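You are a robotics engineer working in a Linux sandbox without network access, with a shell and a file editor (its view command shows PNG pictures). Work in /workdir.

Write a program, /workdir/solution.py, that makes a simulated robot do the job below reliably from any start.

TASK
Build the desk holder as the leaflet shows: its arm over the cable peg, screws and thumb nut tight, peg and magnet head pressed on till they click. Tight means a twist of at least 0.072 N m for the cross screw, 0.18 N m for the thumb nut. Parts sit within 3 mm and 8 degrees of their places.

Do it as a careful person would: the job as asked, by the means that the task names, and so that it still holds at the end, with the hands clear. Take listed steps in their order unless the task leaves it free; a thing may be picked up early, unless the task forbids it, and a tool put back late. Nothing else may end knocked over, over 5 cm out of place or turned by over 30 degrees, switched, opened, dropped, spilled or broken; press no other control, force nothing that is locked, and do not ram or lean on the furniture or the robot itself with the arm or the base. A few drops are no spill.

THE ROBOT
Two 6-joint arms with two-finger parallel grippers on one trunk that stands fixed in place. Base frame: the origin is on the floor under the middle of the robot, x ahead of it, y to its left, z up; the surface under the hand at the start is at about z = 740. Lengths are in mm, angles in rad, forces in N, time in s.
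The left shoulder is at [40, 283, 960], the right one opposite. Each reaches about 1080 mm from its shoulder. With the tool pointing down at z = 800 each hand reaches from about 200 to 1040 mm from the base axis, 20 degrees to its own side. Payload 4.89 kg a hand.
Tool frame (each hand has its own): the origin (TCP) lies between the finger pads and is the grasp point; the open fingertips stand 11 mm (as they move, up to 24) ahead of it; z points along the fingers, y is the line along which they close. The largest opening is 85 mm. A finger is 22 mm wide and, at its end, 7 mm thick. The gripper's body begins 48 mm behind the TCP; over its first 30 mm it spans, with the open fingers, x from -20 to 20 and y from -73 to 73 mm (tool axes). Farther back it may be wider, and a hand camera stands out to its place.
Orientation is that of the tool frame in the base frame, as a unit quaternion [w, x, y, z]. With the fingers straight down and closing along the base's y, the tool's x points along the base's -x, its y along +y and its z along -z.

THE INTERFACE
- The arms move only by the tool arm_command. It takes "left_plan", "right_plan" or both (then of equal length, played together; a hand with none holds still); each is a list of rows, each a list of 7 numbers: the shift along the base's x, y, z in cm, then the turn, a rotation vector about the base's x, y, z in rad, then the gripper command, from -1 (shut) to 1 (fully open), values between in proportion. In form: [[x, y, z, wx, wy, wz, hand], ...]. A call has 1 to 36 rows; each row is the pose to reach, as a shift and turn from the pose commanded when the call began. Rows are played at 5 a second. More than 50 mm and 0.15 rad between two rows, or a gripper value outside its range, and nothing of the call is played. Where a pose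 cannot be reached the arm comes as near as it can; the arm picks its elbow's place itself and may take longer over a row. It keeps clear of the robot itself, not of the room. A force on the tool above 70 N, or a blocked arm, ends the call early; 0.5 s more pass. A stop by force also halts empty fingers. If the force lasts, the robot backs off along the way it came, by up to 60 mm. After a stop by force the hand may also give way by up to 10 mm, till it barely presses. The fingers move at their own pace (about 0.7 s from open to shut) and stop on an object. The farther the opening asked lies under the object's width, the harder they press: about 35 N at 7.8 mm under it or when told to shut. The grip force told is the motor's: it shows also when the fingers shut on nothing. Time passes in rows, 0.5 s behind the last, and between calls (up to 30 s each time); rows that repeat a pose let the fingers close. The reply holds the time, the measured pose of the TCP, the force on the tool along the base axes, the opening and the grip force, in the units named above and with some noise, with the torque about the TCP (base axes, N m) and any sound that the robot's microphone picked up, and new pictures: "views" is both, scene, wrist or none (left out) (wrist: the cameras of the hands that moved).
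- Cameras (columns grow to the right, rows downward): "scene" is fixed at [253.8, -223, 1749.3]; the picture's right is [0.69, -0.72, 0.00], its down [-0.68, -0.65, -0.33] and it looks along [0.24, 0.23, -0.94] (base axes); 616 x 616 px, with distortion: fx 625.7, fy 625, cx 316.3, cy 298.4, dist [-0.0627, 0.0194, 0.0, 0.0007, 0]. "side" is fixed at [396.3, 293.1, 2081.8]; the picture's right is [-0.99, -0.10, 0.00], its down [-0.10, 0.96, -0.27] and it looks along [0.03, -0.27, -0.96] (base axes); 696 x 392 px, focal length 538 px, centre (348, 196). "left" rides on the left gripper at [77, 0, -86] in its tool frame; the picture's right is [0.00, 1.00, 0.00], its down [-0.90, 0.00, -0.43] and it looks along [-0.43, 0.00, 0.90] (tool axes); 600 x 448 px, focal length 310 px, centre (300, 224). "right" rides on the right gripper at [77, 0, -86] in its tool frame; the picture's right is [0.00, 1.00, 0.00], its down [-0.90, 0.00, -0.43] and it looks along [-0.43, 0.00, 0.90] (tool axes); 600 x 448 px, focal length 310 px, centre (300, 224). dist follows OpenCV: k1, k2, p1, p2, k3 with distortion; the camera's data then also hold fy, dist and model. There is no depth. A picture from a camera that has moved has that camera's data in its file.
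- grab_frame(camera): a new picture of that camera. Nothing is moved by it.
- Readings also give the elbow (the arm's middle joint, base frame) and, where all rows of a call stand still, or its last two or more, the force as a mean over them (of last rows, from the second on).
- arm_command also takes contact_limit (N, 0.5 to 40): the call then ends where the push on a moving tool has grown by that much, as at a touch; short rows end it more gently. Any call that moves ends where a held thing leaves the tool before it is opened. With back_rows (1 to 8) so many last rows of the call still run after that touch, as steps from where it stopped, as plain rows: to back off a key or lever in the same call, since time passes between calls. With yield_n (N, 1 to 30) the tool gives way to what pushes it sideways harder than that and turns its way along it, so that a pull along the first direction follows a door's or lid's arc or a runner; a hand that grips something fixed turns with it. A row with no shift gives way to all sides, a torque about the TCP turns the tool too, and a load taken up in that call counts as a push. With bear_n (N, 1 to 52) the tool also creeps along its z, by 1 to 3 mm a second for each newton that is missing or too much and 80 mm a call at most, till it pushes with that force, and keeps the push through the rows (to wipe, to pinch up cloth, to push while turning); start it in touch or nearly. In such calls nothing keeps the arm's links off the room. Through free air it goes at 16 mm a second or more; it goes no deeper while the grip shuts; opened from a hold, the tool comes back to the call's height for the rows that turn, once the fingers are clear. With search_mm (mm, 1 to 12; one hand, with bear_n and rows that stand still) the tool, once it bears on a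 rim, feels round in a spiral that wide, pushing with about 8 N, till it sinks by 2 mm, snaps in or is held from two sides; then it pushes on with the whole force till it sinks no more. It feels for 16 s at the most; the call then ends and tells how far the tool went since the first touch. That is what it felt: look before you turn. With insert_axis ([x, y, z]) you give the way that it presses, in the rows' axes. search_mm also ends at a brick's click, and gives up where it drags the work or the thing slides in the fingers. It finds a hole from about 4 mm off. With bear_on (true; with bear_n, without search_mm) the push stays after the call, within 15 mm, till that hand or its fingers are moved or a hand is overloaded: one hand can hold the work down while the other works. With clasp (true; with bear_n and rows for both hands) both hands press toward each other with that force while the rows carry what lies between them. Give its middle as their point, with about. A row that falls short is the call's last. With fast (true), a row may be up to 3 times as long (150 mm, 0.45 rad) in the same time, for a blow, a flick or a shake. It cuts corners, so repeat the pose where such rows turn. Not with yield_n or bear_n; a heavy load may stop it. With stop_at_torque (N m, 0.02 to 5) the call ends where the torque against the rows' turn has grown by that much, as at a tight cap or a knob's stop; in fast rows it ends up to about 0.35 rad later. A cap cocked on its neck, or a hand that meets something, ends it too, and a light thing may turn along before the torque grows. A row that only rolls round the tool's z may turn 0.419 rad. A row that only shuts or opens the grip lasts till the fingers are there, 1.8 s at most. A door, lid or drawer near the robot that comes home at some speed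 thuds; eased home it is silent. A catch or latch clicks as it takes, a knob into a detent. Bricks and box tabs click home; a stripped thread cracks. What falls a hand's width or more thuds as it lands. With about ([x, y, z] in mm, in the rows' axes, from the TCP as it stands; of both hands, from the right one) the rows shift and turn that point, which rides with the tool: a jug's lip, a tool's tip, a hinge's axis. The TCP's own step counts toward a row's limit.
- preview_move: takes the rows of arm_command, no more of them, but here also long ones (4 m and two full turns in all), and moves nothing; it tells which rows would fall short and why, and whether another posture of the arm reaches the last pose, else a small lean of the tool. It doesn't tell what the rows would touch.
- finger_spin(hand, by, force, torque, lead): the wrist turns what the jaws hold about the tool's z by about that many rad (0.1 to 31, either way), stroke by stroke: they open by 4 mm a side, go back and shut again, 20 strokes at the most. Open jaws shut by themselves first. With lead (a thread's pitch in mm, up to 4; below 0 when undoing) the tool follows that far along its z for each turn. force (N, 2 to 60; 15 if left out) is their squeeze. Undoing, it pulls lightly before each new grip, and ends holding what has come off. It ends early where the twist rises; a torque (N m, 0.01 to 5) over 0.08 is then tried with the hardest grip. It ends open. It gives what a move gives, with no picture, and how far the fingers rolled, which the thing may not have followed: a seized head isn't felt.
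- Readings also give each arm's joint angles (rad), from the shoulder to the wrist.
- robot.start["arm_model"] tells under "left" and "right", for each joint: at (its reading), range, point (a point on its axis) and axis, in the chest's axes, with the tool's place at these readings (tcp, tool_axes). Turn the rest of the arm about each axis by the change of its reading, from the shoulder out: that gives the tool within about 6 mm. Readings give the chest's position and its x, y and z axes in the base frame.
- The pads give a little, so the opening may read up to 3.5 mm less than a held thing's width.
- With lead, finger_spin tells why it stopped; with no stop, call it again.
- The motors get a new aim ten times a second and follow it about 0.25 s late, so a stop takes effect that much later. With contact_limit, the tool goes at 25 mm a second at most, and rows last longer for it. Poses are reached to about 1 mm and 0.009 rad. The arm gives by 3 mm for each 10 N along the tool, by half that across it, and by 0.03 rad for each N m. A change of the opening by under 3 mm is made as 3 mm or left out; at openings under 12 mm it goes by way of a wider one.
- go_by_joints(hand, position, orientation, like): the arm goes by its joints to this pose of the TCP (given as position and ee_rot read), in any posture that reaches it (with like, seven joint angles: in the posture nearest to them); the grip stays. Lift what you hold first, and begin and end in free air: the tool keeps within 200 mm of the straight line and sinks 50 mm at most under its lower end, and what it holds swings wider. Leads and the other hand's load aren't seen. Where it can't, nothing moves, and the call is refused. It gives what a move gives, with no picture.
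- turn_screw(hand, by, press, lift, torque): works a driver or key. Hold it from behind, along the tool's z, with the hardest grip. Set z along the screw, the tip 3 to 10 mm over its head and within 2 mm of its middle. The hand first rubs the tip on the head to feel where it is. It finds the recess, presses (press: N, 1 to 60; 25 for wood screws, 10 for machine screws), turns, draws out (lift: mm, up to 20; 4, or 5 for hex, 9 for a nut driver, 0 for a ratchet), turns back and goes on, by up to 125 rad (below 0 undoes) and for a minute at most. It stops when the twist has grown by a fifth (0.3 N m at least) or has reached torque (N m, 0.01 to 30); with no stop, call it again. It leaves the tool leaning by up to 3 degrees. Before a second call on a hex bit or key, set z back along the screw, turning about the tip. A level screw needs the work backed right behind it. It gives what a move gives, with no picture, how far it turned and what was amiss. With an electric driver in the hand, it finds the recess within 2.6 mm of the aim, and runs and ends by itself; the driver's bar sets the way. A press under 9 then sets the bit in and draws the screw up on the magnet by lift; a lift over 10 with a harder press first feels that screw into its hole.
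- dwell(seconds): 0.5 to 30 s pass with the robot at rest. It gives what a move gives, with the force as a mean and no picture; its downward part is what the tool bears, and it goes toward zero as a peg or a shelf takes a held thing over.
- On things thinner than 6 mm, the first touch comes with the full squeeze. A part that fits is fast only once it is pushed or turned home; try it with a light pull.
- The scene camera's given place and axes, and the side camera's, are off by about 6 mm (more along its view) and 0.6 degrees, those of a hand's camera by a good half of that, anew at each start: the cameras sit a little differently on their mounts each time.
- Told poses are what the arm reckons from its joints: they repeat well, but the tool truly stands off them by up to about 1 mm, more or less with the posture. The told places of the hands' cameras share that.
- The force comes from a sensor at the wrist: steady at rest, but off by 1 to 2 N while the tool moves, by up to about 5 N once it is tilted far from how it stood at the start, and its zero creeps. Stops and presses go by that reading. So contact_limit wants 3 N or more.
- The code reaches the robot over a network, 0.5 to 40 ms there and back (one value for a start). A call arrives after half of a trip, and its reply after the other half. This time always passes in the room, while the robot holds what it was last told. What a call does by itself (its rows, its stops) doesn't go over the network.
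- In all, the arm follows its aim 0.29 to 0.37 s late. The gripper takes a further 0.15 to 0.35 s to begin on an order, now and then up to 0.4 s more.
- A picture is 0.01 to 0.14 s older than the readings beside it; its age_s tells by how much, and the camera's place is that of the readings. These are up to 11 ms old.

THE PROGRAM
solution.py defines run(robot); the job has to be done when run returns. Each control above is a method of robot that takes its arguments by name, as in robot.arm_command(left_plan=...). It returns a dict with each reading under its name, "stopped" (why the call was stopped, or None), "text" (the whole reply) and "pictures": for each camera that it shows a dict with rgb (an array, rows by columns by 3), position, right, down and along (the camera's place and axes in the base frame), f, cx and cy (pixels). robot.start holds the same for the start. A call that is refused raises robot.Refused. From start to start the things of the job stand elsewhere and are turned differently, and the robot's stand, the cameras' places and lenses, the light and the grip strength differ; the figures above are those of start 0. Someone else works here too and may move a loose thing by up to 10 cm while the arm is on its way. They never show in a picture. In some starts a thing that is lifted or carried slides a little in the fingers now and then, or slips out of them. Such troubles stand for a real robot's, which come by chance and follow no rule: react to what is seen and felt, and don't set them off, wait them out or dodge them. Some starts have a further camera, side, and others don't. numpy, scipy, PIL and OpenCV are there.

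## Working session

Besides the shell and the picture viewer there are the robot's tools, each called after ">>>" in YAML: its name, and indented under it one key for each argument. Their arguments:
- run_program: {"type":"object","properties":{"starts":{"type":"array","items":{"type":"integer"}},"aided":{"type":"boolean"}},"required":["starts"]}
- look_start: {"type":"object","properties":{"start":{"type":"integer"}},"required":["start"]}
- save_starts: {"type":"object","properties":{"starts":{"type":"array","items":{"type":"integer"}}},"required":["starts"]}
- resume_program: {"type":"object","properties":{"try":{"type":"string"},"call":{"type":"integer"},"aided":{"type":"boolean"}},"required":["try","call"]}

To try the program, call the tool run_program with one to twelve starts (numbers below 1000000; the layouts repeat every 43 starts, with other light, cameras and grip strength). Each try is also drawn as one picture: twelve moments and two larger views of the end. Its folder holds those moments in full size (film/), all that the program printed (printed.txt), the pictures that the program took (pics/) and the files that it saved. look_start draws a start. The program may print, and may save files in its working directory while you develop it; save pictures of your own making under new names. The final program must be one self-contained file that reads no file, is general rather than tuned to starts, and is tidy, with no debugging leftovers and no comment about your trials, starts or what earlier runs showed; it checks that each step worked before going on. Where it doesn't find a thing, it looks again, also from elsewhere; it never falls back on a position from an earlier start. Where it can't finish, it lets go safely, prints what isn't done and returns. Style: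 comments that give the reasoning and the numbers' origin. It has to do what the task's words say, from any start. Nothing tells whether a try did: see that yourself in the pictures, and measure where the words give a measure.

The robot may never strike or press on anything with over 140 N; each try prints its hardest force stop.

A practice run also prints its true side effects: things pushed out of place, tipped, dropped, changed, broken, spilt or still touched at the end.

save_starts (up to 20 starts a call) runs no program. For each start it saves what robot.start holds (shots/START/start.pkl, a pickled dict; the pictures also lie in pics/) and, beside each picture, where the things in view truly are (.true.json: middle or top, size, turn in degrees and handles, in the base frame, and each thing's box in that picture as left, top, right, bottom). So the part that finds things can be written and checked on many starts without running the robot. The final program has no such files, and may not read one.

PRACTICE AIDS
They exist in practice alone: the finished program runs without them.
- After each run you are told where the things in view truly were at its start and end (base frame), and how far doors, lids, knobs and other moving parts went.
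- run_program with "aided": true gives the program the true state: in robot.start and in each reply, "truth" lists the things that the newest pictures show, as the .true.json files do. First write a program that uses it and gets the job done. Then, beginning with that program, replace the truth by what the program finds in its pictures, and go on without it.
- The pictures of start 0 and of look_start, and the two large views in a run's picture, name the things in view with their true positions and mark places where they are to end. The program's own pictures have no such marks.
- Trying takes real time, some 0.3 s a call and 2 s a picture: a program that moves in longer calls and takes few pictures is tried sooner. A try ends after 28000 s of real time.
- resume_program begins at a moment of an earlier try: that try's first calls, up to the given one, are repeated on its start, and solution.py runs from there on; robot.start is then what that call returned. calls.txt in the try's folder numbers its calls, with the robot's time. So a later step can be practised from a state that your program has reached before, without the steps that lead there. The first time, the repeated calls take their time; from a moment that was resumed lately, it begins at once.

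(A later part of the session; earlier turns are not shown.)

```bash
cd /workdir && cat src/c_vision.py
```

```text
# ---------------------------------------------------------------- pictures

# Typical log(R/G) and log(B/G) of the materials.
HUES = {"mat": (-0.40, -0.04), "table": (-0.20, 0.14), "grey": (-0.05, 0.04), "blue": (-0.31, 0.45),
        "orange": (0.60, -0.22)}


class View:
    """A picture of a hand camera, with the means to compare it with the shapes."""

    def __init__(self, picture, camera, opening):
        self.camera, self.opening = camera, opening
        self.rgb = picture["rgb"].astype(np.float32)
        self.told = shift(picture["position"])
        axes = np.array([picture["right"], picture["down"], picture["along"]]).T
        self.told[:3, :3] = Rotation.from_matrix(axes).as_matrix()
        self.focal = picture["f"]
        self.centre = np.array([picture["cx"], picture["cy"]]) - 0.5    # told from a pixel's corner
        soft = np.log(cv2.GaussianBlur(self.rgb, (0, 0), 1.2) + 4)
        self.light, self.hue = soft[..., 1], soft[..., ::2] - soft[..., 1:2]
        # The root evens out the grain between dark and bright places.
        root = cv2.GaussianBlur(np.sqrt(self.rgb + 8), (0, 0), 0.7)
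        self.slope_x, self.slope_y = (cv2.Scharr(root, -1, a, 1 - a) for a in (1, 0))
        self.grain = max(2.5 * np.median(norm(np.dstack([self.slope_x, self.slope_y]), axis=2)), 3.0)
        self.weight = np.ones_like(self.light)      # how much an edge counts at each pixel
        self._edge_maps, self._colour_maps = None, {}
        self.place()

    def place(self):
        """Works out where the picture was taken, by the camera's present calibration."""
        self.pose = inv(self.camera.pallet) @ self.told @ self.camera.error
        self.eye = self.pose[:3, 3]
        self.tool = inv(self.camera.pallet) @ self.told @ inv(self.camera.told_mount)
        self.hand = [solid.at(self.tool) for solid, _ in gripper(self.opening)[4:]]

    def project(self, points):
        seen = (np.asarray(points, float) - self.eye) @ self.pose[:3, :3]
        return self.centre + self.focal * seen[..., :2] / np.maximum(seen[..., 2:], 1)

    def shows(self, points, solids=(), grow=0.0):
        pixels = self.project(points)
        inside = (pixels > 3).all(1) & (pixels < np.array(self.light.shape[::-1]) - 4).all(1)
        return inside & ~hidden(self.hand, points, self.eye, 0.8) & ~hidden(solids, points, self.eye, grow)

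    @staticmethod
    def sample(image, pixels):
        """The image's values at a two-dimensional array of pixels."""
        return cv2.remap(image, pixels.astype(np.float32), None, cv2.INTER_LINEAR)

    def from_above(self, image, xs, ys, z):
        return self.sample(image, self.project(grid(xs, ys, [z]).reshape(len(xs), len(ys), 3)))

    def colour_map(self, colour):
        """For each pixel the chance that it has this colour.  The mat serves as the grey card."""
        maps = self._colour_maps
        if not maps:
            hue = self.hue - self.camera.cast
            odds = {name: np.exp(-np.minimum(norm(hue - np.float32(typical), axis=2) / 0.03, 60))
                    for name, typical in HUES.items()}
            total = sum(odds.values())
            maps.update({name: value / total for name, value in odds.items()})
            on_mat = maps["mat"] > 0.5
            light = self.light - np.median(self.light[on_mat] if on_mat.any() else self.light)
            maps["light"] = maps["grey"] * np.clip(1 + 3 * light, 0, 1)
            maps["dark"] = np.maximum(maps["grey"] * np.clip(0.7 - 3 * light, 0, 1), np.clip(-3 - 5 * light, 0, 1))
        return maps[colour]

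    def muted(self, solids, marks):
        """A copy in which the edges of known things count half, so that a stray part stands out."""
        known = np.zeros(self.light.shape, np.uint8)
        for samples, busy in [(marks, False)] + [(s.edges(self.eye), s.is_round or s in PRINT) for s in solids]:
            ends = np.int32(np.rint(self.project(samples[:, None, :3] + samples[:, None, 3:] * [[-0.5], [0.5]])))
            cv2.polylines(known, ends, False, 1)
            if busy and len(ends):      # print and the gleam on round things have edges all over
                cv2.fillConvexPoly(known, cv2.convexHull(ends.reshape(-1, 2)), 1)
        muted = copy.copy(self)
        muted.weight = 1 - np.float32(0.5) * cv2.dilate(known, np.ones((5, 5)))
        muted._edge_maps = self.edge_maps * muted.weight
        return muted

    def edge_strength(self, slope_x, slope_y, normal_x, normal_y):
        """Contrast across an edge with this normal, in units of the grain; nothing if it runs another way."""
        across = ((slope_x * normal_x + slope_y * normal_y) ** 2).sum(-1)
        along = ((slope_x * normal_y - slope_y * normal_x) ** 2).sum(-1)
        return np.sqrt(np.maximum(across - 3 * along, 0)) / self.grain

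    @property
    def edge_maps(self):
        """For each of eight directions, how near each pixel is to an edge of that direction (0 to 1)."""
        if self._edge_maps is None:
            maps = []
            for angle in np.arange(8) * np.pi / 8:
                x, y = float(np.cos(angle)), float(np.sin(angle))
                strength = self.edge_strength(self.slope_x, self.slope_y, x, y)
                beside = [np.roll(strength, (round(side * y), round(side * x)), (0, 1)) for side in (-1, 1)]
                ridge = ((strength >= np.maximum(*beside)) * saturate(strength)).astype(np.float32)
                maps.append(np.max([ridge, 0.8 * cv2.dilate(ridge, np.ones((3, 3))),
                                    0.4 * cv2.dilate(ridge, np.ones((5, 5)))], axis=0))
            self._edge_maps = np.array(maps)
        return self._edge_maps

    def outline(self, shape, pose, solids=()):
        """The shape's visible edge samples: points, pixels, normals and lengths in the picture."""
        points, pieces = shape.edges(pose, self.eye)
        shown = self.shows(points, solids, -0.5)
        points, pieces = points[shown], pieces[shown]
        pixels = self.project(points)
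        runs = self.project(points + pieces / 2) - self.project(points - pieces / 2)
        return points, pixels, unit(runs)[:, ::-1] * (1, -1), norm(runs, axis=1)

    def nearest_edges(self, pixels, normals, reach):
        """For each sample the offset, along its normal, of the best edge within reach, and its quality."""
        offsets = np.arange(-np.ceil(reach) - 1, np.ceil(reach) + 1.1, 0.5)
        spots = pixels[:, None] + offsets[:, None] * normals[:, None]
        strength = self.edge_strength(self.sample(self.slope_x, spots), self.sample(self.slope_y, spots),
                                      normals[:, None, :1], normals[:, None, 1:])
        before, here, after = strength[:, :-4], strength[:, 2:-2], strength[:, 4:]
        is_peak = (here >= strength[:, 1:-3]) & (here >= strength[:, 3:-1])
        quality = is_peak * saturate(here) * self.sample(self.weight, spots[:, 2:-2])
        best = np.arange(len(pixels)), (quality * here ** 0.25 * np.exp(-(offsets[2:-2] / reach) ** 2)).argmax(1)
        fine = 0.5 * (after - before)[best] / np.maximum((2 * here - before - after)[best], 1e-6)
        return offsets[2:-2][best[1]] + np.clip(fine, -0.5, 0.5), quality[best]


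def saturate(strength):
    return strength ** 2 / (1 + strength ** 2)


class Camera:
    """A hand camera's calibration: its error on the mount, and the pallet's pose as this arm reckons it.

    The told place is off by several mm, far more than the parts' play.  The labels on the mat, seen with the
    hand turned different ways, tell that error from the pallet's pose.
    """

    def __init__(self):
        self.pallet = self.first_guess = shift(0, 0, 740 - TABLE_Z)
        self.error = self.told_mount = np.eye(4)
        self.cast = np.zeros(2, np.float32)
        self.unknowns = np.zeros(12)
        self.mounts, self.casts, self.sightings = [], [], []

    def take(self, picture, tool_in_base, opening):
        view = View(picture, self, opening)
        self.mounts.append(inv(tool_in_base) @ view.told)
        self.told_mount = np.mean(self.mounts, axis=0)
        view.place()
        return view

    def find_pallet(self, view):
        """Matches the green of the mat, with its holes, in a view from high up.  Tells whether it is there."""
        xs, ys = (view.eye[k] + np.arange(-700, 700, 2.5) for k in (0, 1))
        green = -view.hue.sum(2)
        seen = view.shows(grid(xs, ys, [0]), view.hand, 3).reshape(len(xs), len(ys))
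        plan = view.from_above(green, xs, ys, 0)
        plan = (np.clip((plan - np.percentile(plan[seen], (30, 93)).mean()) * 8, -1, 1) * seen).astype(np.float32)
        span = np.arange(-400, 401, 2.5)
        points = grid(span, span, [0])
        off_mat = distances([PALLET], points)
        pattern = np.select([distances(PRINT, points) <= 0, distances(NEST, points) <= 0, off_mat <= 0,
                             off_mat < 30], [-6, -2, 1, -1])
        pattern = pattern.reshape(len(span), -1).astype(np.float32)
        matches = []
        for yaw in range(-30, 31):
            spin = cv2.getRotationMatrix2D((len(span) // 2, len(span) // 2), yaw, 1)
            match = cv2.matchTemplate(plan, cv2.warpAffine(pattern, spin, pattern.shape), cv2.TM_CCORR)
            _, value, _, (column, row) = cv2.minMaxLoc(match)
            matches.append((value / np.abs(pattern).sum(), xs[row] + 400, ys[column] + 400, yaw))
        value, x, y, yaw = max(matches)
        if value > 0.35:
            self.pallet = self.first_guess = self.pallet @ shift(x, y, 0) @ turn(Z, yaw)
        return value > 0.35

    def learn(self, view):
        """Adds the labels in this view to the calibration; returns their number."""
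        view.place()
        found = [(label, point) for label in LABELS if (point := self.find_label(view, label)) is not None]
        for label, point in found:
            ray = apply(inv(view.pose), point)
            self.sightings.append((inv(view.told), (label[0], label[1], LABEL_Z, 1), ray[:2] / ray[2]))
        spots = grid(range(-140, 141, 20), range(-290, 291, 20), [0])
        spots = spots[view.shows(spots, FIXTURES + PRINT, 4)]
        if len(spots) > 100:
            self.casts.append(np.median(view.sample(view.hue, view.project(spots)[None])[0], axis=0) - HUES["mat"])
            self.cast = np.median(self.casts, axis=0).astype(np.float32)
        if found:
            self.adjust(view.focal)
        view.place()
        return len(found)

    @staticmethod
    def find_label(view, label):
        """Where the label's middle seems to lie on the mat, or None if it isn't seen whole."""
        x, y, width = label
        if not view.shows(grid((x - 9, x + 9), (y - width / 2 - 3, y + width / 2 + 3), [0])).all():
            return None
        step = 0.25
        xs, ys = x + np.arange(-28, 28, step), y + np.arange(-width / 2 - 23, width / 2 + 23, step)
        red = view.from_above(view.rgb[..., 0], xs, ys, LABEL_Z)
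        mat, paper = np.percentile(red, (45, 98.7))
        mask = cv2.morphologyEx(np.uint8(red > (mat + paper) / 2), cv2.MORPH_CLOSE, np.ones((11, 11)))
        for contour in cv2.findContours(mask, cv2.RETR_EXTERNAL, cv2.CHAIN_APPROX_NONE)[0]:
            hull = np.float32(cv2.convexHull(contour) * step)
            short, long = sorted(cv2.minAreaRect(hull)[1])
            area, sum_x, sum_y = map(cv2.moments(hull).get, ("m00", "m01", "m10"))
            blur = short - LABEL_HEIGHT     # blur makes a label longer by as much as it makes it wider
            if -1.5 < blur < 3 and abs(long - blur - width) < 1 + 0.02 * width and area > 0.9 * short * long:
                middle = np.array([xs[0] + sum_x / area, ys[0] + sum_y / area, LABEL_Z])
                if norm(middle[:2] - (x, y)) < 20:      # farther out it may be a larger thing, cut off
                    return middle
        return None

    def adjust(self, focal):
        to_camera, points, rays = (np.array(column) for column in zip(*self.sightings))
        # What is known beforehand: the mount to some mm, the bench's height to a mm, and that it is level.
        spread = np.array([4, 4, 8, 0.007, 0.007, 0.007, 20, 20, 1, 0.002, 0.002, 0.05])

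        def misfit(unknowns):
            in_base = points @ (self.first_guess @ screw_motion(unknowns[6:])).T
            seen = np.einsum("nij,nj->ni", to_camera, in_base) @ inv(screw_motion(unknowns[:6])).T
            pixels = focal * (seen[:, :2] / seen[:, 2:3] - rays).ravel() / 0.25
            return np.r_[pixels / (1 + (pixels / 2) ** 2) ** 0.25, unknowns / spread]

        self.unknowns = least_squares(misfit, self.unknowns, x_scale=spread).x
        self.error = screw_motion(self.unknowns[:6])
        self.pallet = self.first_guess @ screw_motion(self.unknowns[6:])


# ---------------------------------------------------------------- finding things in pictures

@dataclass
class Fit:
    pose: np.ndarray
    share: float        # of the visible outline that lies on edges in the pictures
    merit: float        # for comparing fits in the same pictures
    length: float       # of the visible outline, in pixels

    def rank(self):
        return self.merit


FREE = (10, 10, 10, 0.3, 0.3, 0.3)


def fit(shape, guess, views, solids=(), spread=FREE, reach=4.0, frame=None):
    """Moves the shape from the guess till its outline lies on the edges in the views; the solids may hide it.

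    spread says how far the guess may be off along and about the axes of the frame (the pallet's axes at the
    shape's middle if left out), reach how far in pixels.
    """
    middle = apply(guess, shape.middle)
    frame = shift(middle) if frame is None else frame
    near = [solid for solid in solids
            if any(solid.entry(view.eye, middle[None], norm(shape.size) / 2)[0] < 1 for view in views)]
    basis = np.kron(np.eye(2), frame[:3, :3]) * spread
    change = np.zeros(6)
    for width in np.r_[np.geomspace(reach, 1.5, 6), 1.5, 1.5]:
        motion = basis @ change
        pose = turned_about(frame[:3, 3], motion) @ guess
        normal_matrix, pull = np.eye(6), -change
        matched = total = 0.0
        for view in views:
            points, pixels, normals, lengths = view.outline(shape, pose, near)
            if not len(points):
                continue
            blur = max(1, shape.slop * view.focal / norm(middle - view.eye))
            offsets, quality = view.nearest_edges(pixels, normals, width * blur)
            slopes = np.stack([((view.project(points + 0.1 * axis) - pixels) * normals).sum(1) / 0.1
                               for axis in np.eye(3)], 1)
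            jacobian = np.c_[slopes, np.cross(points - frame[:3, 3] - motion[:3], slopes)] @ basis
            weights = quality * np.minimum(lengths, 6) / (blur ** 2 + (2.5 * offsets / width) ** 2) / 3
            normal_matrix = normal_matrix + jacobian.T @ (jacobian * weights[:, None])
            pull = pull + jacobian.T @ (weights * offsets)
            matched += (lengths * quality * np.exp(-(offsets / blur / 1.2) ** 2)).sum()
            total += lengths.sum()
        change = change + np.linalg.solve(normal_matrix, pull)
    # A quarter of any outline meets some edge by chance.
    return Fit(pose, matched / (total + 10), matched - 0.25 * total, total)


def ground_height(solids, points):
    """The height of whatever a part could lie on at these places."""
    above = np.c_[points[:, :2], np.full(len(points), 30.0)]
    fall = np.min([solid.entry(above, above - 50 * Z) for solid in solids], axis=0)
    return np.maximum(30 - 50 * np.maximum(fall, 0), TABLE_Z)


def likely_spots(shape, views, things, count=5):
    """The likeliest places for a part: patches of its colour that the known things don't account for.

    On the nest, which is grey like most of the parts, edges count instead; the views are to be muted.
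    """
    step = 3
    xs, ys = np.arange(-200, 330, step), np.arange(-390, 480, step)
    points = grid(xs, ys, [0])
    ground = ground_height(FLOORS + NEST, points)
    points[:, 2] = ground + (4 if shape.colour == "light" else 10)
    is_grey = shape.colour in ("light", "dark")
    votes, seen = np.zeros(len(points)), np.zeros(len(points))
    for view in views:
        shown, beyond = view.shows(points), view.eye + (points - view.eye) * 1.2
        shown[shown] = ~hidden(things + RESTS + (PRINT + RIM) * is_grey, beyond[shown], view.eye, 1.5)
        colour, edges = (view.sample(image, view.project(points).reshape(len(xs), -1, 2)).ravel()
                         for image in (view.colour_map(shape.colour), view.edge_maps.max(0) ** 4))
        votes += shown * np.where(hidden(NEST * is_grey, beyond, view.eye, 1.5), edges, colour)
        seen += shown
    plan = (votes / (seen + 0.5)).reshape(len(xs), -1)
    plan[:, ys < -335] *= 0.35      # the grey floor shows through the bench's clear edge strip
    # Streaks longer than the part are edges of the bench, the pallet or the leaflet.
    half, wide = int(shape.size.max() + 10) // step, cv2.dilate(plan, np.ones((3, 3)))
    for end in circle(half, 0)[:, :2]:
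        streak = np.zeros((2 * half + 1,) * 2, np.uint8)
        cv2.polylines(streak, np.int32(np.rint([[half - end, half + end]])), False, 1)
        plan = np.where(cv2.morphologyEx(wide, cv2.MORPH_OPEN, streak) > 0.6 * plan, 0, plan)
    blur = max(np.median(shape.size) / 2.5, 3) / step
    plan = cv2.GaussianBlur(plan, (0, 0), blur) - 0.8 * cv2.GaussianBlur(plan, (0, 0), 3 * blur)
    spots = []
    while len(spots) < count and plan.max() > 0.01:
        spots.append(points[plan.argmax()])
        plan[(norm(points - spots[-1], axis=1) < np.median(shape.size) / 2 + 12).reshape(plan.shape)] = 0
    return spots


def search(shape, spot, views, solids):
    """Tries all the ways the part can lie about this spot; returns the most promising poses."""
    radius = norm(shape.size) / 2
    span = np.linspace(-24, 24, 21) if radius > 41 else np.linspace(-12, 12, 15)
    around = spot + grid(np.linspace(-radius, radius, 9), np.linspace(-radius, radius, 9), [0])
    heights = ground_height(solids, around)
    offsets = grid(span, span, [z for z in (TABLE_Z, 0, 8, 14, 20) if (np.abs(heights - z) < 2.5).any()] or [0])
    guesses = []
    kept = 6 if shape is SCREW else 2       # a screw is too small for its outline to tell its heading well
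    for count, rest in [(kept, rest) for rest in shape.rests] + [(2, lean) for lean in shape.leans]:
        period = shape.symmetry if abs(rest[2, 2]) > 0.999 else 360
        tried = []
        for yaw in np.arange(0, max(period, 1), 400 / radius if radius > 41 else 20):
            pose = turn(Z, yaw) @ rest
            pose = shift(*(spot - apply(pose, shape.showy))[:2], -apply(pose, shape.skin)[:, 2].min()) @ pose
            merits = sum(template_merits(view, shape, pose, offsets) for view in views)
            tried.append((merits.max(), shift(offsets[merits.argmax()]) @ pose))
        guesses += sorted(tried, key=lambda guess: -guess[0])[:count]
    return [pose for _, pose in sorted(guesses, key=lambda guess: -guess[0])[:14]]


def best_fit(shape, guesses, views, solids):
    """The best of these guesses that has the part's colour and neither floats nor sinks into anything."""
    fits = [fit(shape, guess, views, solids) for guess in guesses]
    fits += [settled(shape, pose, views, solids) for pose in guesses + [max(fits, key=Fit.rank).pose]]
    exact = [solid for solid in solids if solid not in ROOM]
    for found in sorted(filter(None, fits), key=Fit.rank, reverse=True):
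        gap = distances(exact, apply(found.pose, shape.skin)).min()
        apart = distances(exact, apply(found.pose, [shape.middle]))[0] > 0
        if abs(gap) < 3 and apart and colour_share(shape, found.pose, views) > 0.15:
            return found
    return None


def settled(shape, pose, views, solids):
    """The fit of the part lying on its support in the rest that is near this pose; None if there is no such rest."""
    ups = [pose[:3, :3] @ (rest @ spin)[2, :3] for rest in shape.rests for spin in shape.spins]
    up, middle = max(ups, key=lambda up: up[2]), apply(pose, shape.middle)
    if degrees_between(up, Z) > 14:
        return None
    pose = raised(shift(middle) @ swing(up, Z) @ shift(-middle) @ pose, 1.5)
    skin = apply(pose, shape.skin)
    feet = skin[skin[:, 2] < skin[:, 2].min() + 0.3]
    found = fit(shape, raised(pose, -distances(solids, feet).min()), views, solids, (3, 3, 0, 0, 0, 0.2))
    # With less freedom it meets fewer edges by chance, and it is the likelier pose.
    return replace(found, merit=found.merit + 0.15 * found.share * found.length)


def fit_about(shape, spot, views, solids, guesses=()):
    """The best fit of a part that lies about this spot in any way, or None."""
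    found = best_fit(shape, [*guesses, *search(shape, spot, views[:3], solids)], views, solids)
    steps = np.diag([1 + norm(shape.size) / 40] * 3 + [0.05 + 4 / norm(shape.size)] * 3)
    for _ in range(2):
        if found and found.share > 0.22:
            guesses = [found.pose, shape.flipped(found.pose)]
            if found.share < 0.6:       # the outline may have caught on the wrong edges
                middle = apply(found.pose, shape.middle)
                guesses += [turned_about(middle, step) @ found.pose for step in (*steps, *-steps)]
            found = best_fit(shape, guesses, views, solids)
    return found


def template_merits(view, shape, pose, offsets):
    """How well the shape's outline meets the view's edges, for each of these shifts of the pose."""
    _, pixels, normals, lengths = view.outline(shape, pose)
    middle = apply(pose, shape.middle)
    moved = pixels[:, None] + (view.project(middle + offsets) - view.project(middle))
    maps = view.edge_maps
    columns, rows = (np.clip(np.rint(moved[..., k]).astype(int), 0, maps.shape[2 - k] - 1) for k in (0, 1))
    directions = np.rint(np.arctan2(normals[:, 1], normals[:, 0]) * 8 / np.pi).astype(int) % 8
    return lengths @ (maps[directions[:, None], rows, columns] - 0.3)


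def colour_share(shape, pose, views):
    points = apply(pose, shape.middle + 0.8 * (shape.skin - shape.middle))
    return np.mean([view.sample(view.colour_map(shape.colour), view.project(points)[None]).mean() for view in views])


def bare_mouth(pose, views):
    """The share that shows of a tube's mouth which a screw with this pose would hide.  The two look alike."""
    return max((fit(MOUTH, shift(mouth), views, (), (0.2, 0.2, 0, 0, 0, 0)).share
                for mouth in TUBES if norm(apply(pose, SCREW.middle) - mouth) < 9), default=0)


def find_tip(view, tip):
    """How far along the tool's x the driver's tip truly is from this point, or None if it doesn't show.

    The shaft mirrors what lies behind it, only darker, so the tip is where a dark stripe ends.
    """
    step, run = 0.25, 16
    offsets = np.arange(-14, 14, step)
    points = tip + grid(offsets, (-6.5, -5.5, -0.7, 0, 0.7, 5.5, 6.5), [0]) @ view.tool[:3, :3].T
    light = np.log(view.sample(view.rgb, view.project(points).reshape(len(offsets), -1, 2)).mean(2) + 4)
    beside = np.minimum(light[:, :2].mean(1), light[:, 5:].mean(1))
    stripe = 1 - np.exp(light[:, 2:5].mean(1) - beside)
    fall = np.correlate(stripe, np.r_[np.ones(run), -np.ones(run)] / run)
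    return offsets[fall.argmax() + run] if fall.max() > 0.1 else None


def find_leaflet(views):
    """The leaflet as a solid, from its lower edge: the first wide white band behind the pallet.  Or None."""
    xs, ys = np.arange(120, 340, 2.0), np.arange(-330, 365, 4.0)
    points = grid(xs, ys, [TABLE_Z])
    seen = np.array([view.shows(points).reshape(len(xs), -1) for view in views])
    light = np.array([view.from_above(view.colour_map("light"), xs, ys, TABLE_Z) for view in views])
    white = (light * seen).sum(0) / (seen.sum(0) + 0.1)
    white = cv2.morphologyEx(white, cv2.MORPH_OPEN, np.ones((4, 1)))
    rise = np.clip((white[3:] - white[:-3]) * seen.any(0)[:-3], 0, 1)
    best = (0,)
    for yaw, x in itertools.product(np.arange(-25, 25, 0.5), range(166, 300, 2)):
        rows = np.rint((x - np.tan(np.radians(yaw)) * ys - xs[0] - 3) / 2).astype(int)
        edge = rise[np.clip(rows, 0, len(rise) - 1), np.arange(len(ys))]
        cover = np.convolve(edge, np.ones(105) / 105, "same")       # 105 steps are its width
        y = ys[cover > cover.max() - 0.02].mean()
        best = max(best, (cover.max(), x - np.tan(np.radians(yaw)) * y, y, yaw))
    return LEAFLET.at(shift(best[1], best[2], TABLE_Z) @ turn(Z, best[3])) if best[0] > 0.3 else None
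```

```bash
cd /workdir && cat src/d_hand.py
```

```text
# ---------------------------------------------------------------- one arm

DOWN = turn(Y, 180)     # the tool pointing down, its camera toward the robot
WIDE = 85.0
LEANS = sorted({side * lean for side in (-1, 1) for lean in (0, 6, 12, 18, 25, *range(35, 160, 10))})


def attitude(tool):
    """Splits the tool's orientation into a spin about the vertical and a lean (a rotation vector)."""
    lean = swing(-Z, tool[:3, 2])
    rest = lean.T @ tool @ DOWN
    return np.r_[rotation_vector(lean)[:2], np.arctan2(rest[1, 0], rest[0, 0])]


def from_attitude(position, lean_and_spin):
    return screw_motion(np.r_[position, lean_and_spin[:2], 0]) @ turn(Z, np.degrees(lean_and_spin[2])) @ DOWN


@dataclass
class Posture:
    """How the arm stands for a pose of the tool."""
    spin: float         # the tool's turn about the vertical, counted the way the last joint gets there
    strain: float       # 0 when at ease, inf when out of reach
    links: np.ndarray   # points along wrist and forearm


class Hand:
    """Moves one arm and reads its sensors."""

    def __init__(self, robot, name):
        self.robot, self.name = robot, name
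        self.shoulder = np.add(robot.start["arm_model"][name]["point"][0], robot.start["chest position"])
        self.side = np.sign(self.shoulder[1])
        self.camera = Camera()
        self.read(robot.start)
        self.aim = self.reached     # the pose last commanded, in the base frame; rows count from it
        self.jaw = min(self.opening, WIDE)

    def read(self, reply):
        self.reply = reply
        self.reached = shift(reply[self.name + "_position"])
        self.reached[:3, :3] = Rotation.from_quat(np.roll(reply[self.name + "_ee_rot"], -1)).as_matrix()
        self.force = np.array(reply.get(self.name + "_mean force", reply[self.name + "_ft_force"]))
        self.torque = np.array(reply[self.name + "_torque"])
        self.opening = min(reply[self.name + "_gripper_width"], WIDE)

    @property
    def tool(self):
        return inv(self.camera.pallet) @ self.reached

    @property
    def commanded(self):
        return inv(self.camera.pallet) @ self.aim

    @property
    def parking(self):
        """Out to its own side, over the boxes and under the shelf."""
        return inv(self.camera.pallet) @ shift(450, 640 * self.side, 1120) @ DOWN

    def posture(self, tool):
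        """Solves the arm (elbow up); the link lengths are those of arm_model."""
        shoulder = apply(inv(self.camera.pallet), self.shoulder)
        wrist = apply(tool, (0, 0, -242))
        x, y, _ = wrist - shoulder
        heading = np.arctan2(y, x) + self.side * np.arcsin(min(134 / np.hypot(x, y), 1))
        across = np.array([-np.sin(heading), np.cos(heading), 0])
        inward = unit(np.cross(across, tool[:3, 2]))
        roll = np.arctan2(inward @ tool[:3, 1], inward @ tool[:3, 0])
        knuckle = wrist + 100 * inward
        forearm = knuckle + 127 * self.side * across
        span, along = norm(forearm - shoulder), unit(forearm - shoulder)
        ahead = (span ** 2 + 425 ** 2 - 392 ** 2) / (2 * span)
        elbow = shoulder + ahead * along + np.sqrt(max(425 ** 2 - ahead ** 2, 0)) * np.cross(along, across)
        links = np.vstack([np.linspace(wrist, knuckle, 4), np.linspace(knuckle, forearm, 4),
                           np.linspace(forearm, elbow, 10)])
        gap = self.gap_to_robot(links, apply(tool, [(0, 0, -160), (0, 0, -80), (50, 0, -100)]))
        strain = max(abs(roll) - 1.2, 0) * 2 + max(380 - np.hypot(x, y), 330 - span, span - 720, 120 - 2 * gap, 0) / 5
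        if abs(roll) > 2.9 or not 160 < span < 795 or abs(across @ tool[:3, 2]) > 0.9 or gap < 0:
            strain = np.inf
        return Posture(heading + roll, strain, links)

    def gap_to_robot(self, links, body):
        """How far these points in the arm's links and the gripper's body keep from where preview_move begins to
        refuse them: near the other arm's shoulder, the arm's own one, and the plate that carries both."""
        x, y, z = apply(self.camera.pallet, np.vstack([links, body])).T
        other = norm([x - 150 + 0.2 * np.maximum(z - 960, 0), y + 333 * self.side, np.minimum(z - 960, 0)], axis=0)
        own = norm(apply(self.camera.pallet, body[0]) - self.shoulder)
        plate = np.hypot(np.maximum(x - 141, 0), np.maximum(z - 786, 0))
        return min(other.min() - 145, own - 230, plate.min() - 97)

    def way(self, start, end, step=45.0, angle=0.11):
        """Poses along the straight line to the end, turning the way round that the last joint can follow."""
        first, change = attitude(start), attitude(end) - attitude(start)
        by_joints = self.posture(end).spin - self.posture(start).spin
        change[2] = by_joints + wrap(change[2] - by_joints)
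        run = end[:3, 3] - start[:3, 3]
        count = int(max(norm(run) / step, (norm(change[:2]) + abs(change[2])) / angle)) + 1
        return [from_attitude(start[:3, 3] + share * run, first + share * change)
                for share in np.arange(1, count + 1) / count]

    def rows(self, poses):
        rows, last = [], np.zeros(3)
        for pose in poses:
            pose = self.camera.pallet @ pose
            short = rotation_vector(pose @ inv(self.aim))
            last = min((short, short - 2 * np.pi * unit(short)), key=lambda vector: norm(vector - last))
            rows.append([*(pose[:3, 3] - self.aim[:3, 3]) / 10, *last, 2 * self.jaw / WIDE - 1])
        return np.array(rows).tolist()

    def reaches(self, stops):
        """Whether the arm gets to each of these poses in turn without meeting the robot or a joint's end."""
        poses = [pose for a, b in zip([self.tool] + stops, stops) for pose in self.way(a, b, 1000, 1.5)]
        try:
            return "fall short" not in self.robot.preview_move(**{self.name + "_plan": self.rows(poses)})["text"]
        except self.robot.Refused:
            return False

    def play(self, poses, **options):
        """Plays the poses as rows; returns why that was stopped, or None."""
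        while poses:
            # A call ends before it has turned half way round, where rotation vectors become ambiguous.
            turns = [norm(row[3:6]) for row in self.rows(poses[:36])]
            count = next((k for k, angle in enumerate(turns) if angle > 2.5), len(turns))
            self.read(self.robot.arm_command(**{self.name + "_plan": self.rows(poses[:count])}, **options))
            self.aim, poses = self.camera.pallet @ poses[count - 1], poses[count:]
            # After a stop, a press or a row out of reach, the robot counts on from where the tool is.
            short = "out of reach" in self.reply["text"] or norm((self.aim - self.reached)[:3, 3]) > 12
            if self.reply["stopped"] or "bear_n" in options or short:
                self.aim = self.reached
            if self.reply["stopped"]:
                return self.reply["stopped"]
            if poses and short:
                return "out of reach"
        return None

    def move(self, *stops, step=45.0, **options):
        """Goes in straight lines through these poses, with a short halt at each."""
        angle = 0.25 if options.get("fast") else 0.11
        starts = [self.commanded, *stops]
        return self.play([pose for a, b in zip(starts, stops) for pose in self.way(a, b, step, angle) + [b]], **options)

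    def trim(self, turning):
        """Takes some of the servos' steady error out of the next move.

        They make no turn under 0.009 rad, so the orientation is only trimmed for a move that turns anyway.
        """
        error = np.r_[(self.reached - self.aim)[:3, 3], turning * rotation_vector(self.reached @ inv(self.aim))]
        self.aim = turned_about(self.aim[:3, 3], 0.4 * error) @ self.aim

    def home_in(self, target, height, point, **options):
        """Comes down to the target from this height, so that this point of the tool frame arrives exactly."""
        self.trim(turning=False)
        if stop := self.move(raised(target, height / 2), step=5, **options):
            return stop
        self.trim(turning=False)
        return self.move(shift((target - self.tool)[:3, :3] @ point) @ target, step=5, **options)

    def stay(self, rows, **options):
        return self.play([self.commanded] * rows, **options)

    def press(self, force, rows=6, **options):
        """Bears straight down with this force, however the tool leans."""
        if degrees_between(self.tool[:3, 2], -Z) > 3:
            options["insert_axis"] = [0, 0, -1]
        return self.stay(rows, bear_n=force, **options)

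    def set_jaw(self, opening):
        self.jaw = opening
        self.stay(3)

    def skill(self, name, **arguments):
        """Runs one of the robot's own routines; returns why it stopped, or None."""
        self.read(getattr(self.robot, name)(hand=self.name, **arguments))
        self.aim = self.reached
        return self.reply["stopped"]

    def feel(self):
        """The upward force on the resting tool and the torque about the vertical, as means."""
        readings = []
        for _ in range(3):
            self.read(self.robot.dwell(seconds=0.5))
            readings.append((self.force[2], self.torque[2]))
        return np.mean(readings, axis=0)

    def look(self):
        picture = self.robot.grab_frame(camera=self.name)["pictures"][self.name]
        return self.camera.take(picture, self.reached, self.opening)
```

```bash
cd /workdir && sed -n 1,260p src/e_bench.py
```

```text
# ---------------------------------------------------------------- what is where, and how to get at it

@dataclass(eq=False)
class Part:
    name: str
    shape: Shape
    host: "Part"                # the part that it goes in or on
    seat: np.ndarray            # its pose there, in the host's frame
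    entry: float                # how far above the seat it first meets the host
    lean: float                 # the most that the tool may lean while putting it there, in degrees
    loose: float = 0.0          # how far above the seat it stays till it is pressed or screwed down
    drop: float = 0.0           # how far above the seat it is let go, as the fingers have no more room
    home: np.ndarray = None     # its rest on the pallet, for the parts that have one
    socket: float = 0.0         # how deep it stands in that rest, for the parts that can't stand by themselves
    pose: np.ndarray = None     # where it was last seen or left; None if that isn't known
    leads: list = field(default_factory=list)   # poses worth a look when it is missing
    misses: list = field(default_factory=list)  # poses at which it could not be gripped
    fitted: bool = False
    tight: bool = False

    @property
    def place(self):
        return self.host.pose @ self.seat

    @property
    def is_home(self):
        return self.is_over(self.home) and norm((self.pose - self.home)[:3, 3]) < 5

    def misses_at(self, pose):
        return sum(norm(apply(pose - missed, self.shape.middle)) < 10 for missed in self.misses)

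    def is_over(self, place):
        """Whether it is thought to be at this place or straight above it."""
        return place is not None and self.pose is not None and norm((self.pose - place)[:2, 3]) < 10


@dataclass
class Plan:
    hand: Hand
    pose: np.ndarray        # of the part, spun about its own axis if it is round
    hold: np.ndarray        # the tool in the part's frame
    grip: Grip
    opening: float
    goal: np.ndarray = None     # where the part goes
    final: bool = False         # to its seat, not just to a place where it can be gripped better
    failures: int = 0           # since the part was gripped


def lean_cost(degrees):
    return degrees / 3 + (degrees / 15) ** 2


class Bench:
    """Keeps track of the things, looks for them, and moves the hands among them."""

    def __init__(self, robot, base, parts):
        self.hands = [Hand(robot, name) for name in ("right", "left")]
        self.hand = self.hands[0]       # the one at work; the other one is parked
        self.base, self.parts = base, parts
        self.leaflet = box((175, 400), (-330, 370), (TABLE_Z, 260))     # anywhere in there, till it is seen
        self.load = self.held = None    # the part in the hand, and its pose in the tool frame

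    def things(self, without=None):
        """All that stands on the bench.  A missing part might be in its rest after all."""
        poses = {part: part.home if part.pose is None else part.pose for part in self.parts
                 if part not in (without, self.load)}
        return ROOM + [self.leaflet] + [solid for part, pose in poses.items() if pose is not None
                                        for solid in part.shape.at(pose)]

    def solids(self, without=None):
        return FLOORS + FIXTURES + self.things(without)

    def muted(self, views, part):
        """The views with the edges muted of all that is known apart from this part."""
        marks = [moved_samples(other.pose, other.shape.marks) for other in [self.base] + self.parts
                 if other is not part and other.pose is not None]
        solids = self.solids(part) + BASE.at(self.base.pose) + PRINT + RIM
        return [view.muted(solids, np.vstack(marks)) for view in views]

    # ------------------------------------------------------------ moving

    @staticmethod
    def room(hand, tool, opening, solids):
        """How much more than their due gap the fingertips, and the rest of hand and wrist, keep from the solids."""
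        points, gaps = gripper_skin(round(opening))
        pieces = np.array_split(apply(tool, points), 3)     # fewer solids are near each, which is faster
        spare = np.concatenate([distances(solids, piece, 24) for piece in pieces]) - gaps
        wrist = distances(solids, hand.posture(tool).links, 100).min() - 68
        return spare[gaps < 1].min(), min(spare[gaps > 1].min(), wrist)

    def open_above(self, hand, tool, opening, solids):
        """Whether the hand can come straight down to this pose."""
        return all(min(self.room(hand, raised(tool, height), opening, solids)) > 0
                   for height in (6, 14, 25, 40, 60, 85, 115, 150, 190))

    def travel(self, target):
        """Goes up, across and down, no higher than needed, so that a part that slips doesn't fall far."""
        hand, solids = self.hand, self.solids()
        if self.gap(target, solids) < -1:
            raise NoWay("there is no room for the hand")
        for stops in self.routes(hand.tool, target):
            across = stops[:1] + [pose for a, b in zip(stops, stops[1:]) for pose in hand.way(a, b, 15, 0.2)]
            gaps = np.array([self.gap(tool, solids) for tool in across])
            # Near its ends the way may be as narrow as the ends themselves are.
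            due = 2 * np.arange(len(gaps)) - 2
            roomy = (gaps >= np.clip(np.minimum(gaps[0] + due, gaps[-1] + due[::-1]), -1, 12)).all()
            stops = [stop for stop in stops if min(norm(stop - end) for end in (hand.tool, target)) > 1] + [target]
            if roomy and hand.reaches(stops):
                break
        else:
            raise NoWay("there is no way for the hand")
        hand.trim(turning=True)
        stop = hand.move(*stops, **(dict(step=25, contact_limit=9) if self.load else dict(step=55, fast=True)))
        if stop or norm((hand.tool - target)[:3, 3]) > 6:
            raise Retry(stop or "the hand fell short of its aim")

    def arrive(self, target, opening):
        """Takes the empty hand to the target and to this opening.  On the way the jaws have the narrower one."""
        if opening < self.hand.jaw:
            self.hand.set_jaw(opening)
        self.travel(target)
        if abs(self.hand.opening - opening) > 2:
            self.hand.set_jaw(opening)

    def routes(self, start, target):
        """Ways from over the start to over the target, the lowest first."""
        lowest = min(start[2, 3], target[2, 3]) + min(norm((target - start)[:2, 3]), 25)
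        # Till the column is fitted it may have been moved, so the empty hand stays over its height.
        if not self.load and any(part.shape is COLUMN and not part.fitted for part in self.parts):
            lowest = max(lowest, 170)
        run = (target - start)[:3, 3]
        if self.load and run[2] > 60:       # a load climbs on a ramp; dropped from high at the edge, it might be lost
            for short, rise in itertools.product((50, 80, 110), (10, 40)):
                if norm(run[:2]) > short + 30:
                    yield [raised(start, rise), shift(-short * unit(run * (1, 1, 0))) @ target, target]
        for by_middle, step in ((False, 15), (True, 60)):
            for height in np.arange(lowest, max(lowest, 435) + 1, step):
                first, last = (raised(pose, max(height - pose[2, 3], 0)) for pose in (start, target))
                yield [first, *self.detour(first, last), last] if by_middle else [first, last]

    @staticmethod
    def detour(start, target):
        """Where the robot's own body bars the straight way, the hand goes by the pallet's middle and turns there."""
        return [from_attitude((60, 0, max(pose[2, 3], 300)), attitude(pose)) for pose in (start, target)]

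    def gap(self, tool, solids):
        gap = min(self.room(self.hand, tool, self.hand.opening, solids))
        if self.load:
            gap = min(gap, distances(solids, apply(tool @ self.held, self.load.shape.skin)).min() - 2)
        return gap

    def park(self):
        if norm((self.hand.tool - self.hand.parking)[:3, 3]) > 10:
            self.travel(self.hand.parking)

    def try_hand(self, hand, tool, rise=0):
        """Puts this hand to work if it can come down to this pose from so far above."""
        if hand is not self.hand:
            self.park()
        stops = [raised(tool, rise), tool]
        if not (hand.reaches(stops) or hand.reaches(self.detour(hand.tool, stops[0]) + stops)):
            return False
        self.hand = hand
        if not hand.camera.sightings:
            self.calibrate()
        return True

    def effort(self, hand, tool):
        """The cost of choosing this hand and pose: strain, a change of hands, a long turn."""
        posture = hand.posture(tool)
        return posture.strain + (abs(posture.spin - hand.posture(hand.tool).spin) if hand is self.hand else 8)

    # ------------------------------------------------------------ looking

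    def get_ready(self):
        """Finds the pallet from high up, then all that lies on it."""
        first, second = self.hands
        for hand in (second, first):
            # 400 is over all that stands on the bench and keeps the wrist under the shelf.
            hand.move(raised(hand.tool, 400 - hand.tool[2, 3]), *([hand.parking] if hand is second else []))
        for x, y in ((480, 0), (400, 100), (400, -150), (560, 100), (560, -150)):
            first.move(shift(x, y, 400) @ turn(Y, 10) @ DOWN)
            view = first.look()
            if first.camera.find_pallet(view):
                break
        else:
            raise GiveUp("the pallet was not found")
        first.camera.learn(view)
        for part in self.parts:
            part.pose = part.home
        self.calibrate()
        second.camera.pallet = second.camera.first_guess = first.camera.first_guess
        self.survey()

    def look(self):
        view = self.hand.look()
        self.hand.camera.learn(view)
        return view

    @staticmethod
    def viewpoint(point, distance, slant, bearing):
        """The tool's pose for a picture of the point, which then shows 10 degrees above its middle.

        The camera looks along the bearing, slanting by so many degrees from the vertical.
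        """
        camera = shift(point) @ turn(Z, bearing) @ turn(Y, -slant) @ shift(0, 0, distance)
        return camera @ turn(Y, 25.5 - 10) @ DOWN @ shift(-CAMERA)

    def calibrate(self):
        """Shows the labels to the hand's camera from the front and from both sides."""
        side = self.hand.side
        for point, slant, bearing in (((-30, 60 * side, 0), 22, 80 * side), ((-40, 0, 0), -5, 0),
                                      ((0, 0, 0), 28, 0), ((-30, -60 * side, 0), 22, -80 * side)):
            tool = self.viewpoint(point, 380, slant, bearing)
            if self.hand.reaches([tool]):
                self.travel(tool)
                self.look()
        if len(self.hand.camera.sightings) < 8:
            raise GiveUp("the labels on the pallet were not found")

    def go_to_one_of(self, choices, opening, spare):
        """Takes a hand to the cheapest of these (cost, pose) that it has reach and this much spare room for."""
        solids = self.solids()
        ranked = [(cost + self.effort(hand, tool), hand, tool) for hand in self.hands for cost, tool in choices]
        for cost, hand, tool in sorted(ranked, key=lambda choice: choice[0]):
            jaws = {opening, min(opening, hand.jaw)}
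            if (cost < np.inf and all(min(self.room(hand, tool, jaw, solids)) > spare for jaw in jaws)
                    and self.open_above(hand, tool, opening, solids) and self.try_hand(hand, tool)):
                with suppress(NoWay):
                    self.arrive(tool, opening)
                    return tool
        raise Retry("there is no room for the hand")

    def view_of(self, point, distance, slant, bearings=None):
        """Takes a picture of the point, as nearly as room and reach allow from there and from one of the bearings."""
        screens = [solid for solid in RESTS + self.things() if distances([solid], np.array([point]))[0] > 3]
        choices = []
        for bearing, farther, steeper in itertools.product(range(-180, 180, 30), (0, 50, 110, 200), (0, 18)):
            tool = self.viewpoint(point, distance + farther, slant - steeper, bearing)
            aside = min(abs(wrap(np.radians(bearing - wanted))) for wanted in bearings) if bearings else 0
            screened = hidden(screens, np.array([point]), apply(tool, CAMERA), 2.5)[0]
            choices.append((12 * aside + farther / 8 + steeper / 3 + 12 * screened * (distance < 300), tool))
        self.go_to_one_of(choices, WIDE, 15)
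        return self.look()

    def views_of(self, point, distances_=(190, 170)):
        """Close pictures of the point from different sides."""
        views, bearings = [], None
        for distance in distances_:
            views.append(self.view_of(point, distance, 36, bearings))
            used = [np.arctan2(*(point - view.eye)[1::-1]) for view in views]
            bearings = [b for b in range(-180, 180, 30) if np.abs(wrap(np.radians(b) - used)).min() > 1.5]
        return views

    def survey(self, bearing=0):
        """Looks over the whole bench for the leaflet and the parts that are missing."""
        side = self.hand.side
        views = [self.view_of((x, y * side, 0), 430, slant, [bearing])
                 for x, y, slant in ((-90, 190, -5), (120, 170, 18), (120, -170, 18), (-90, -190, -5))]
        for view in views:
```

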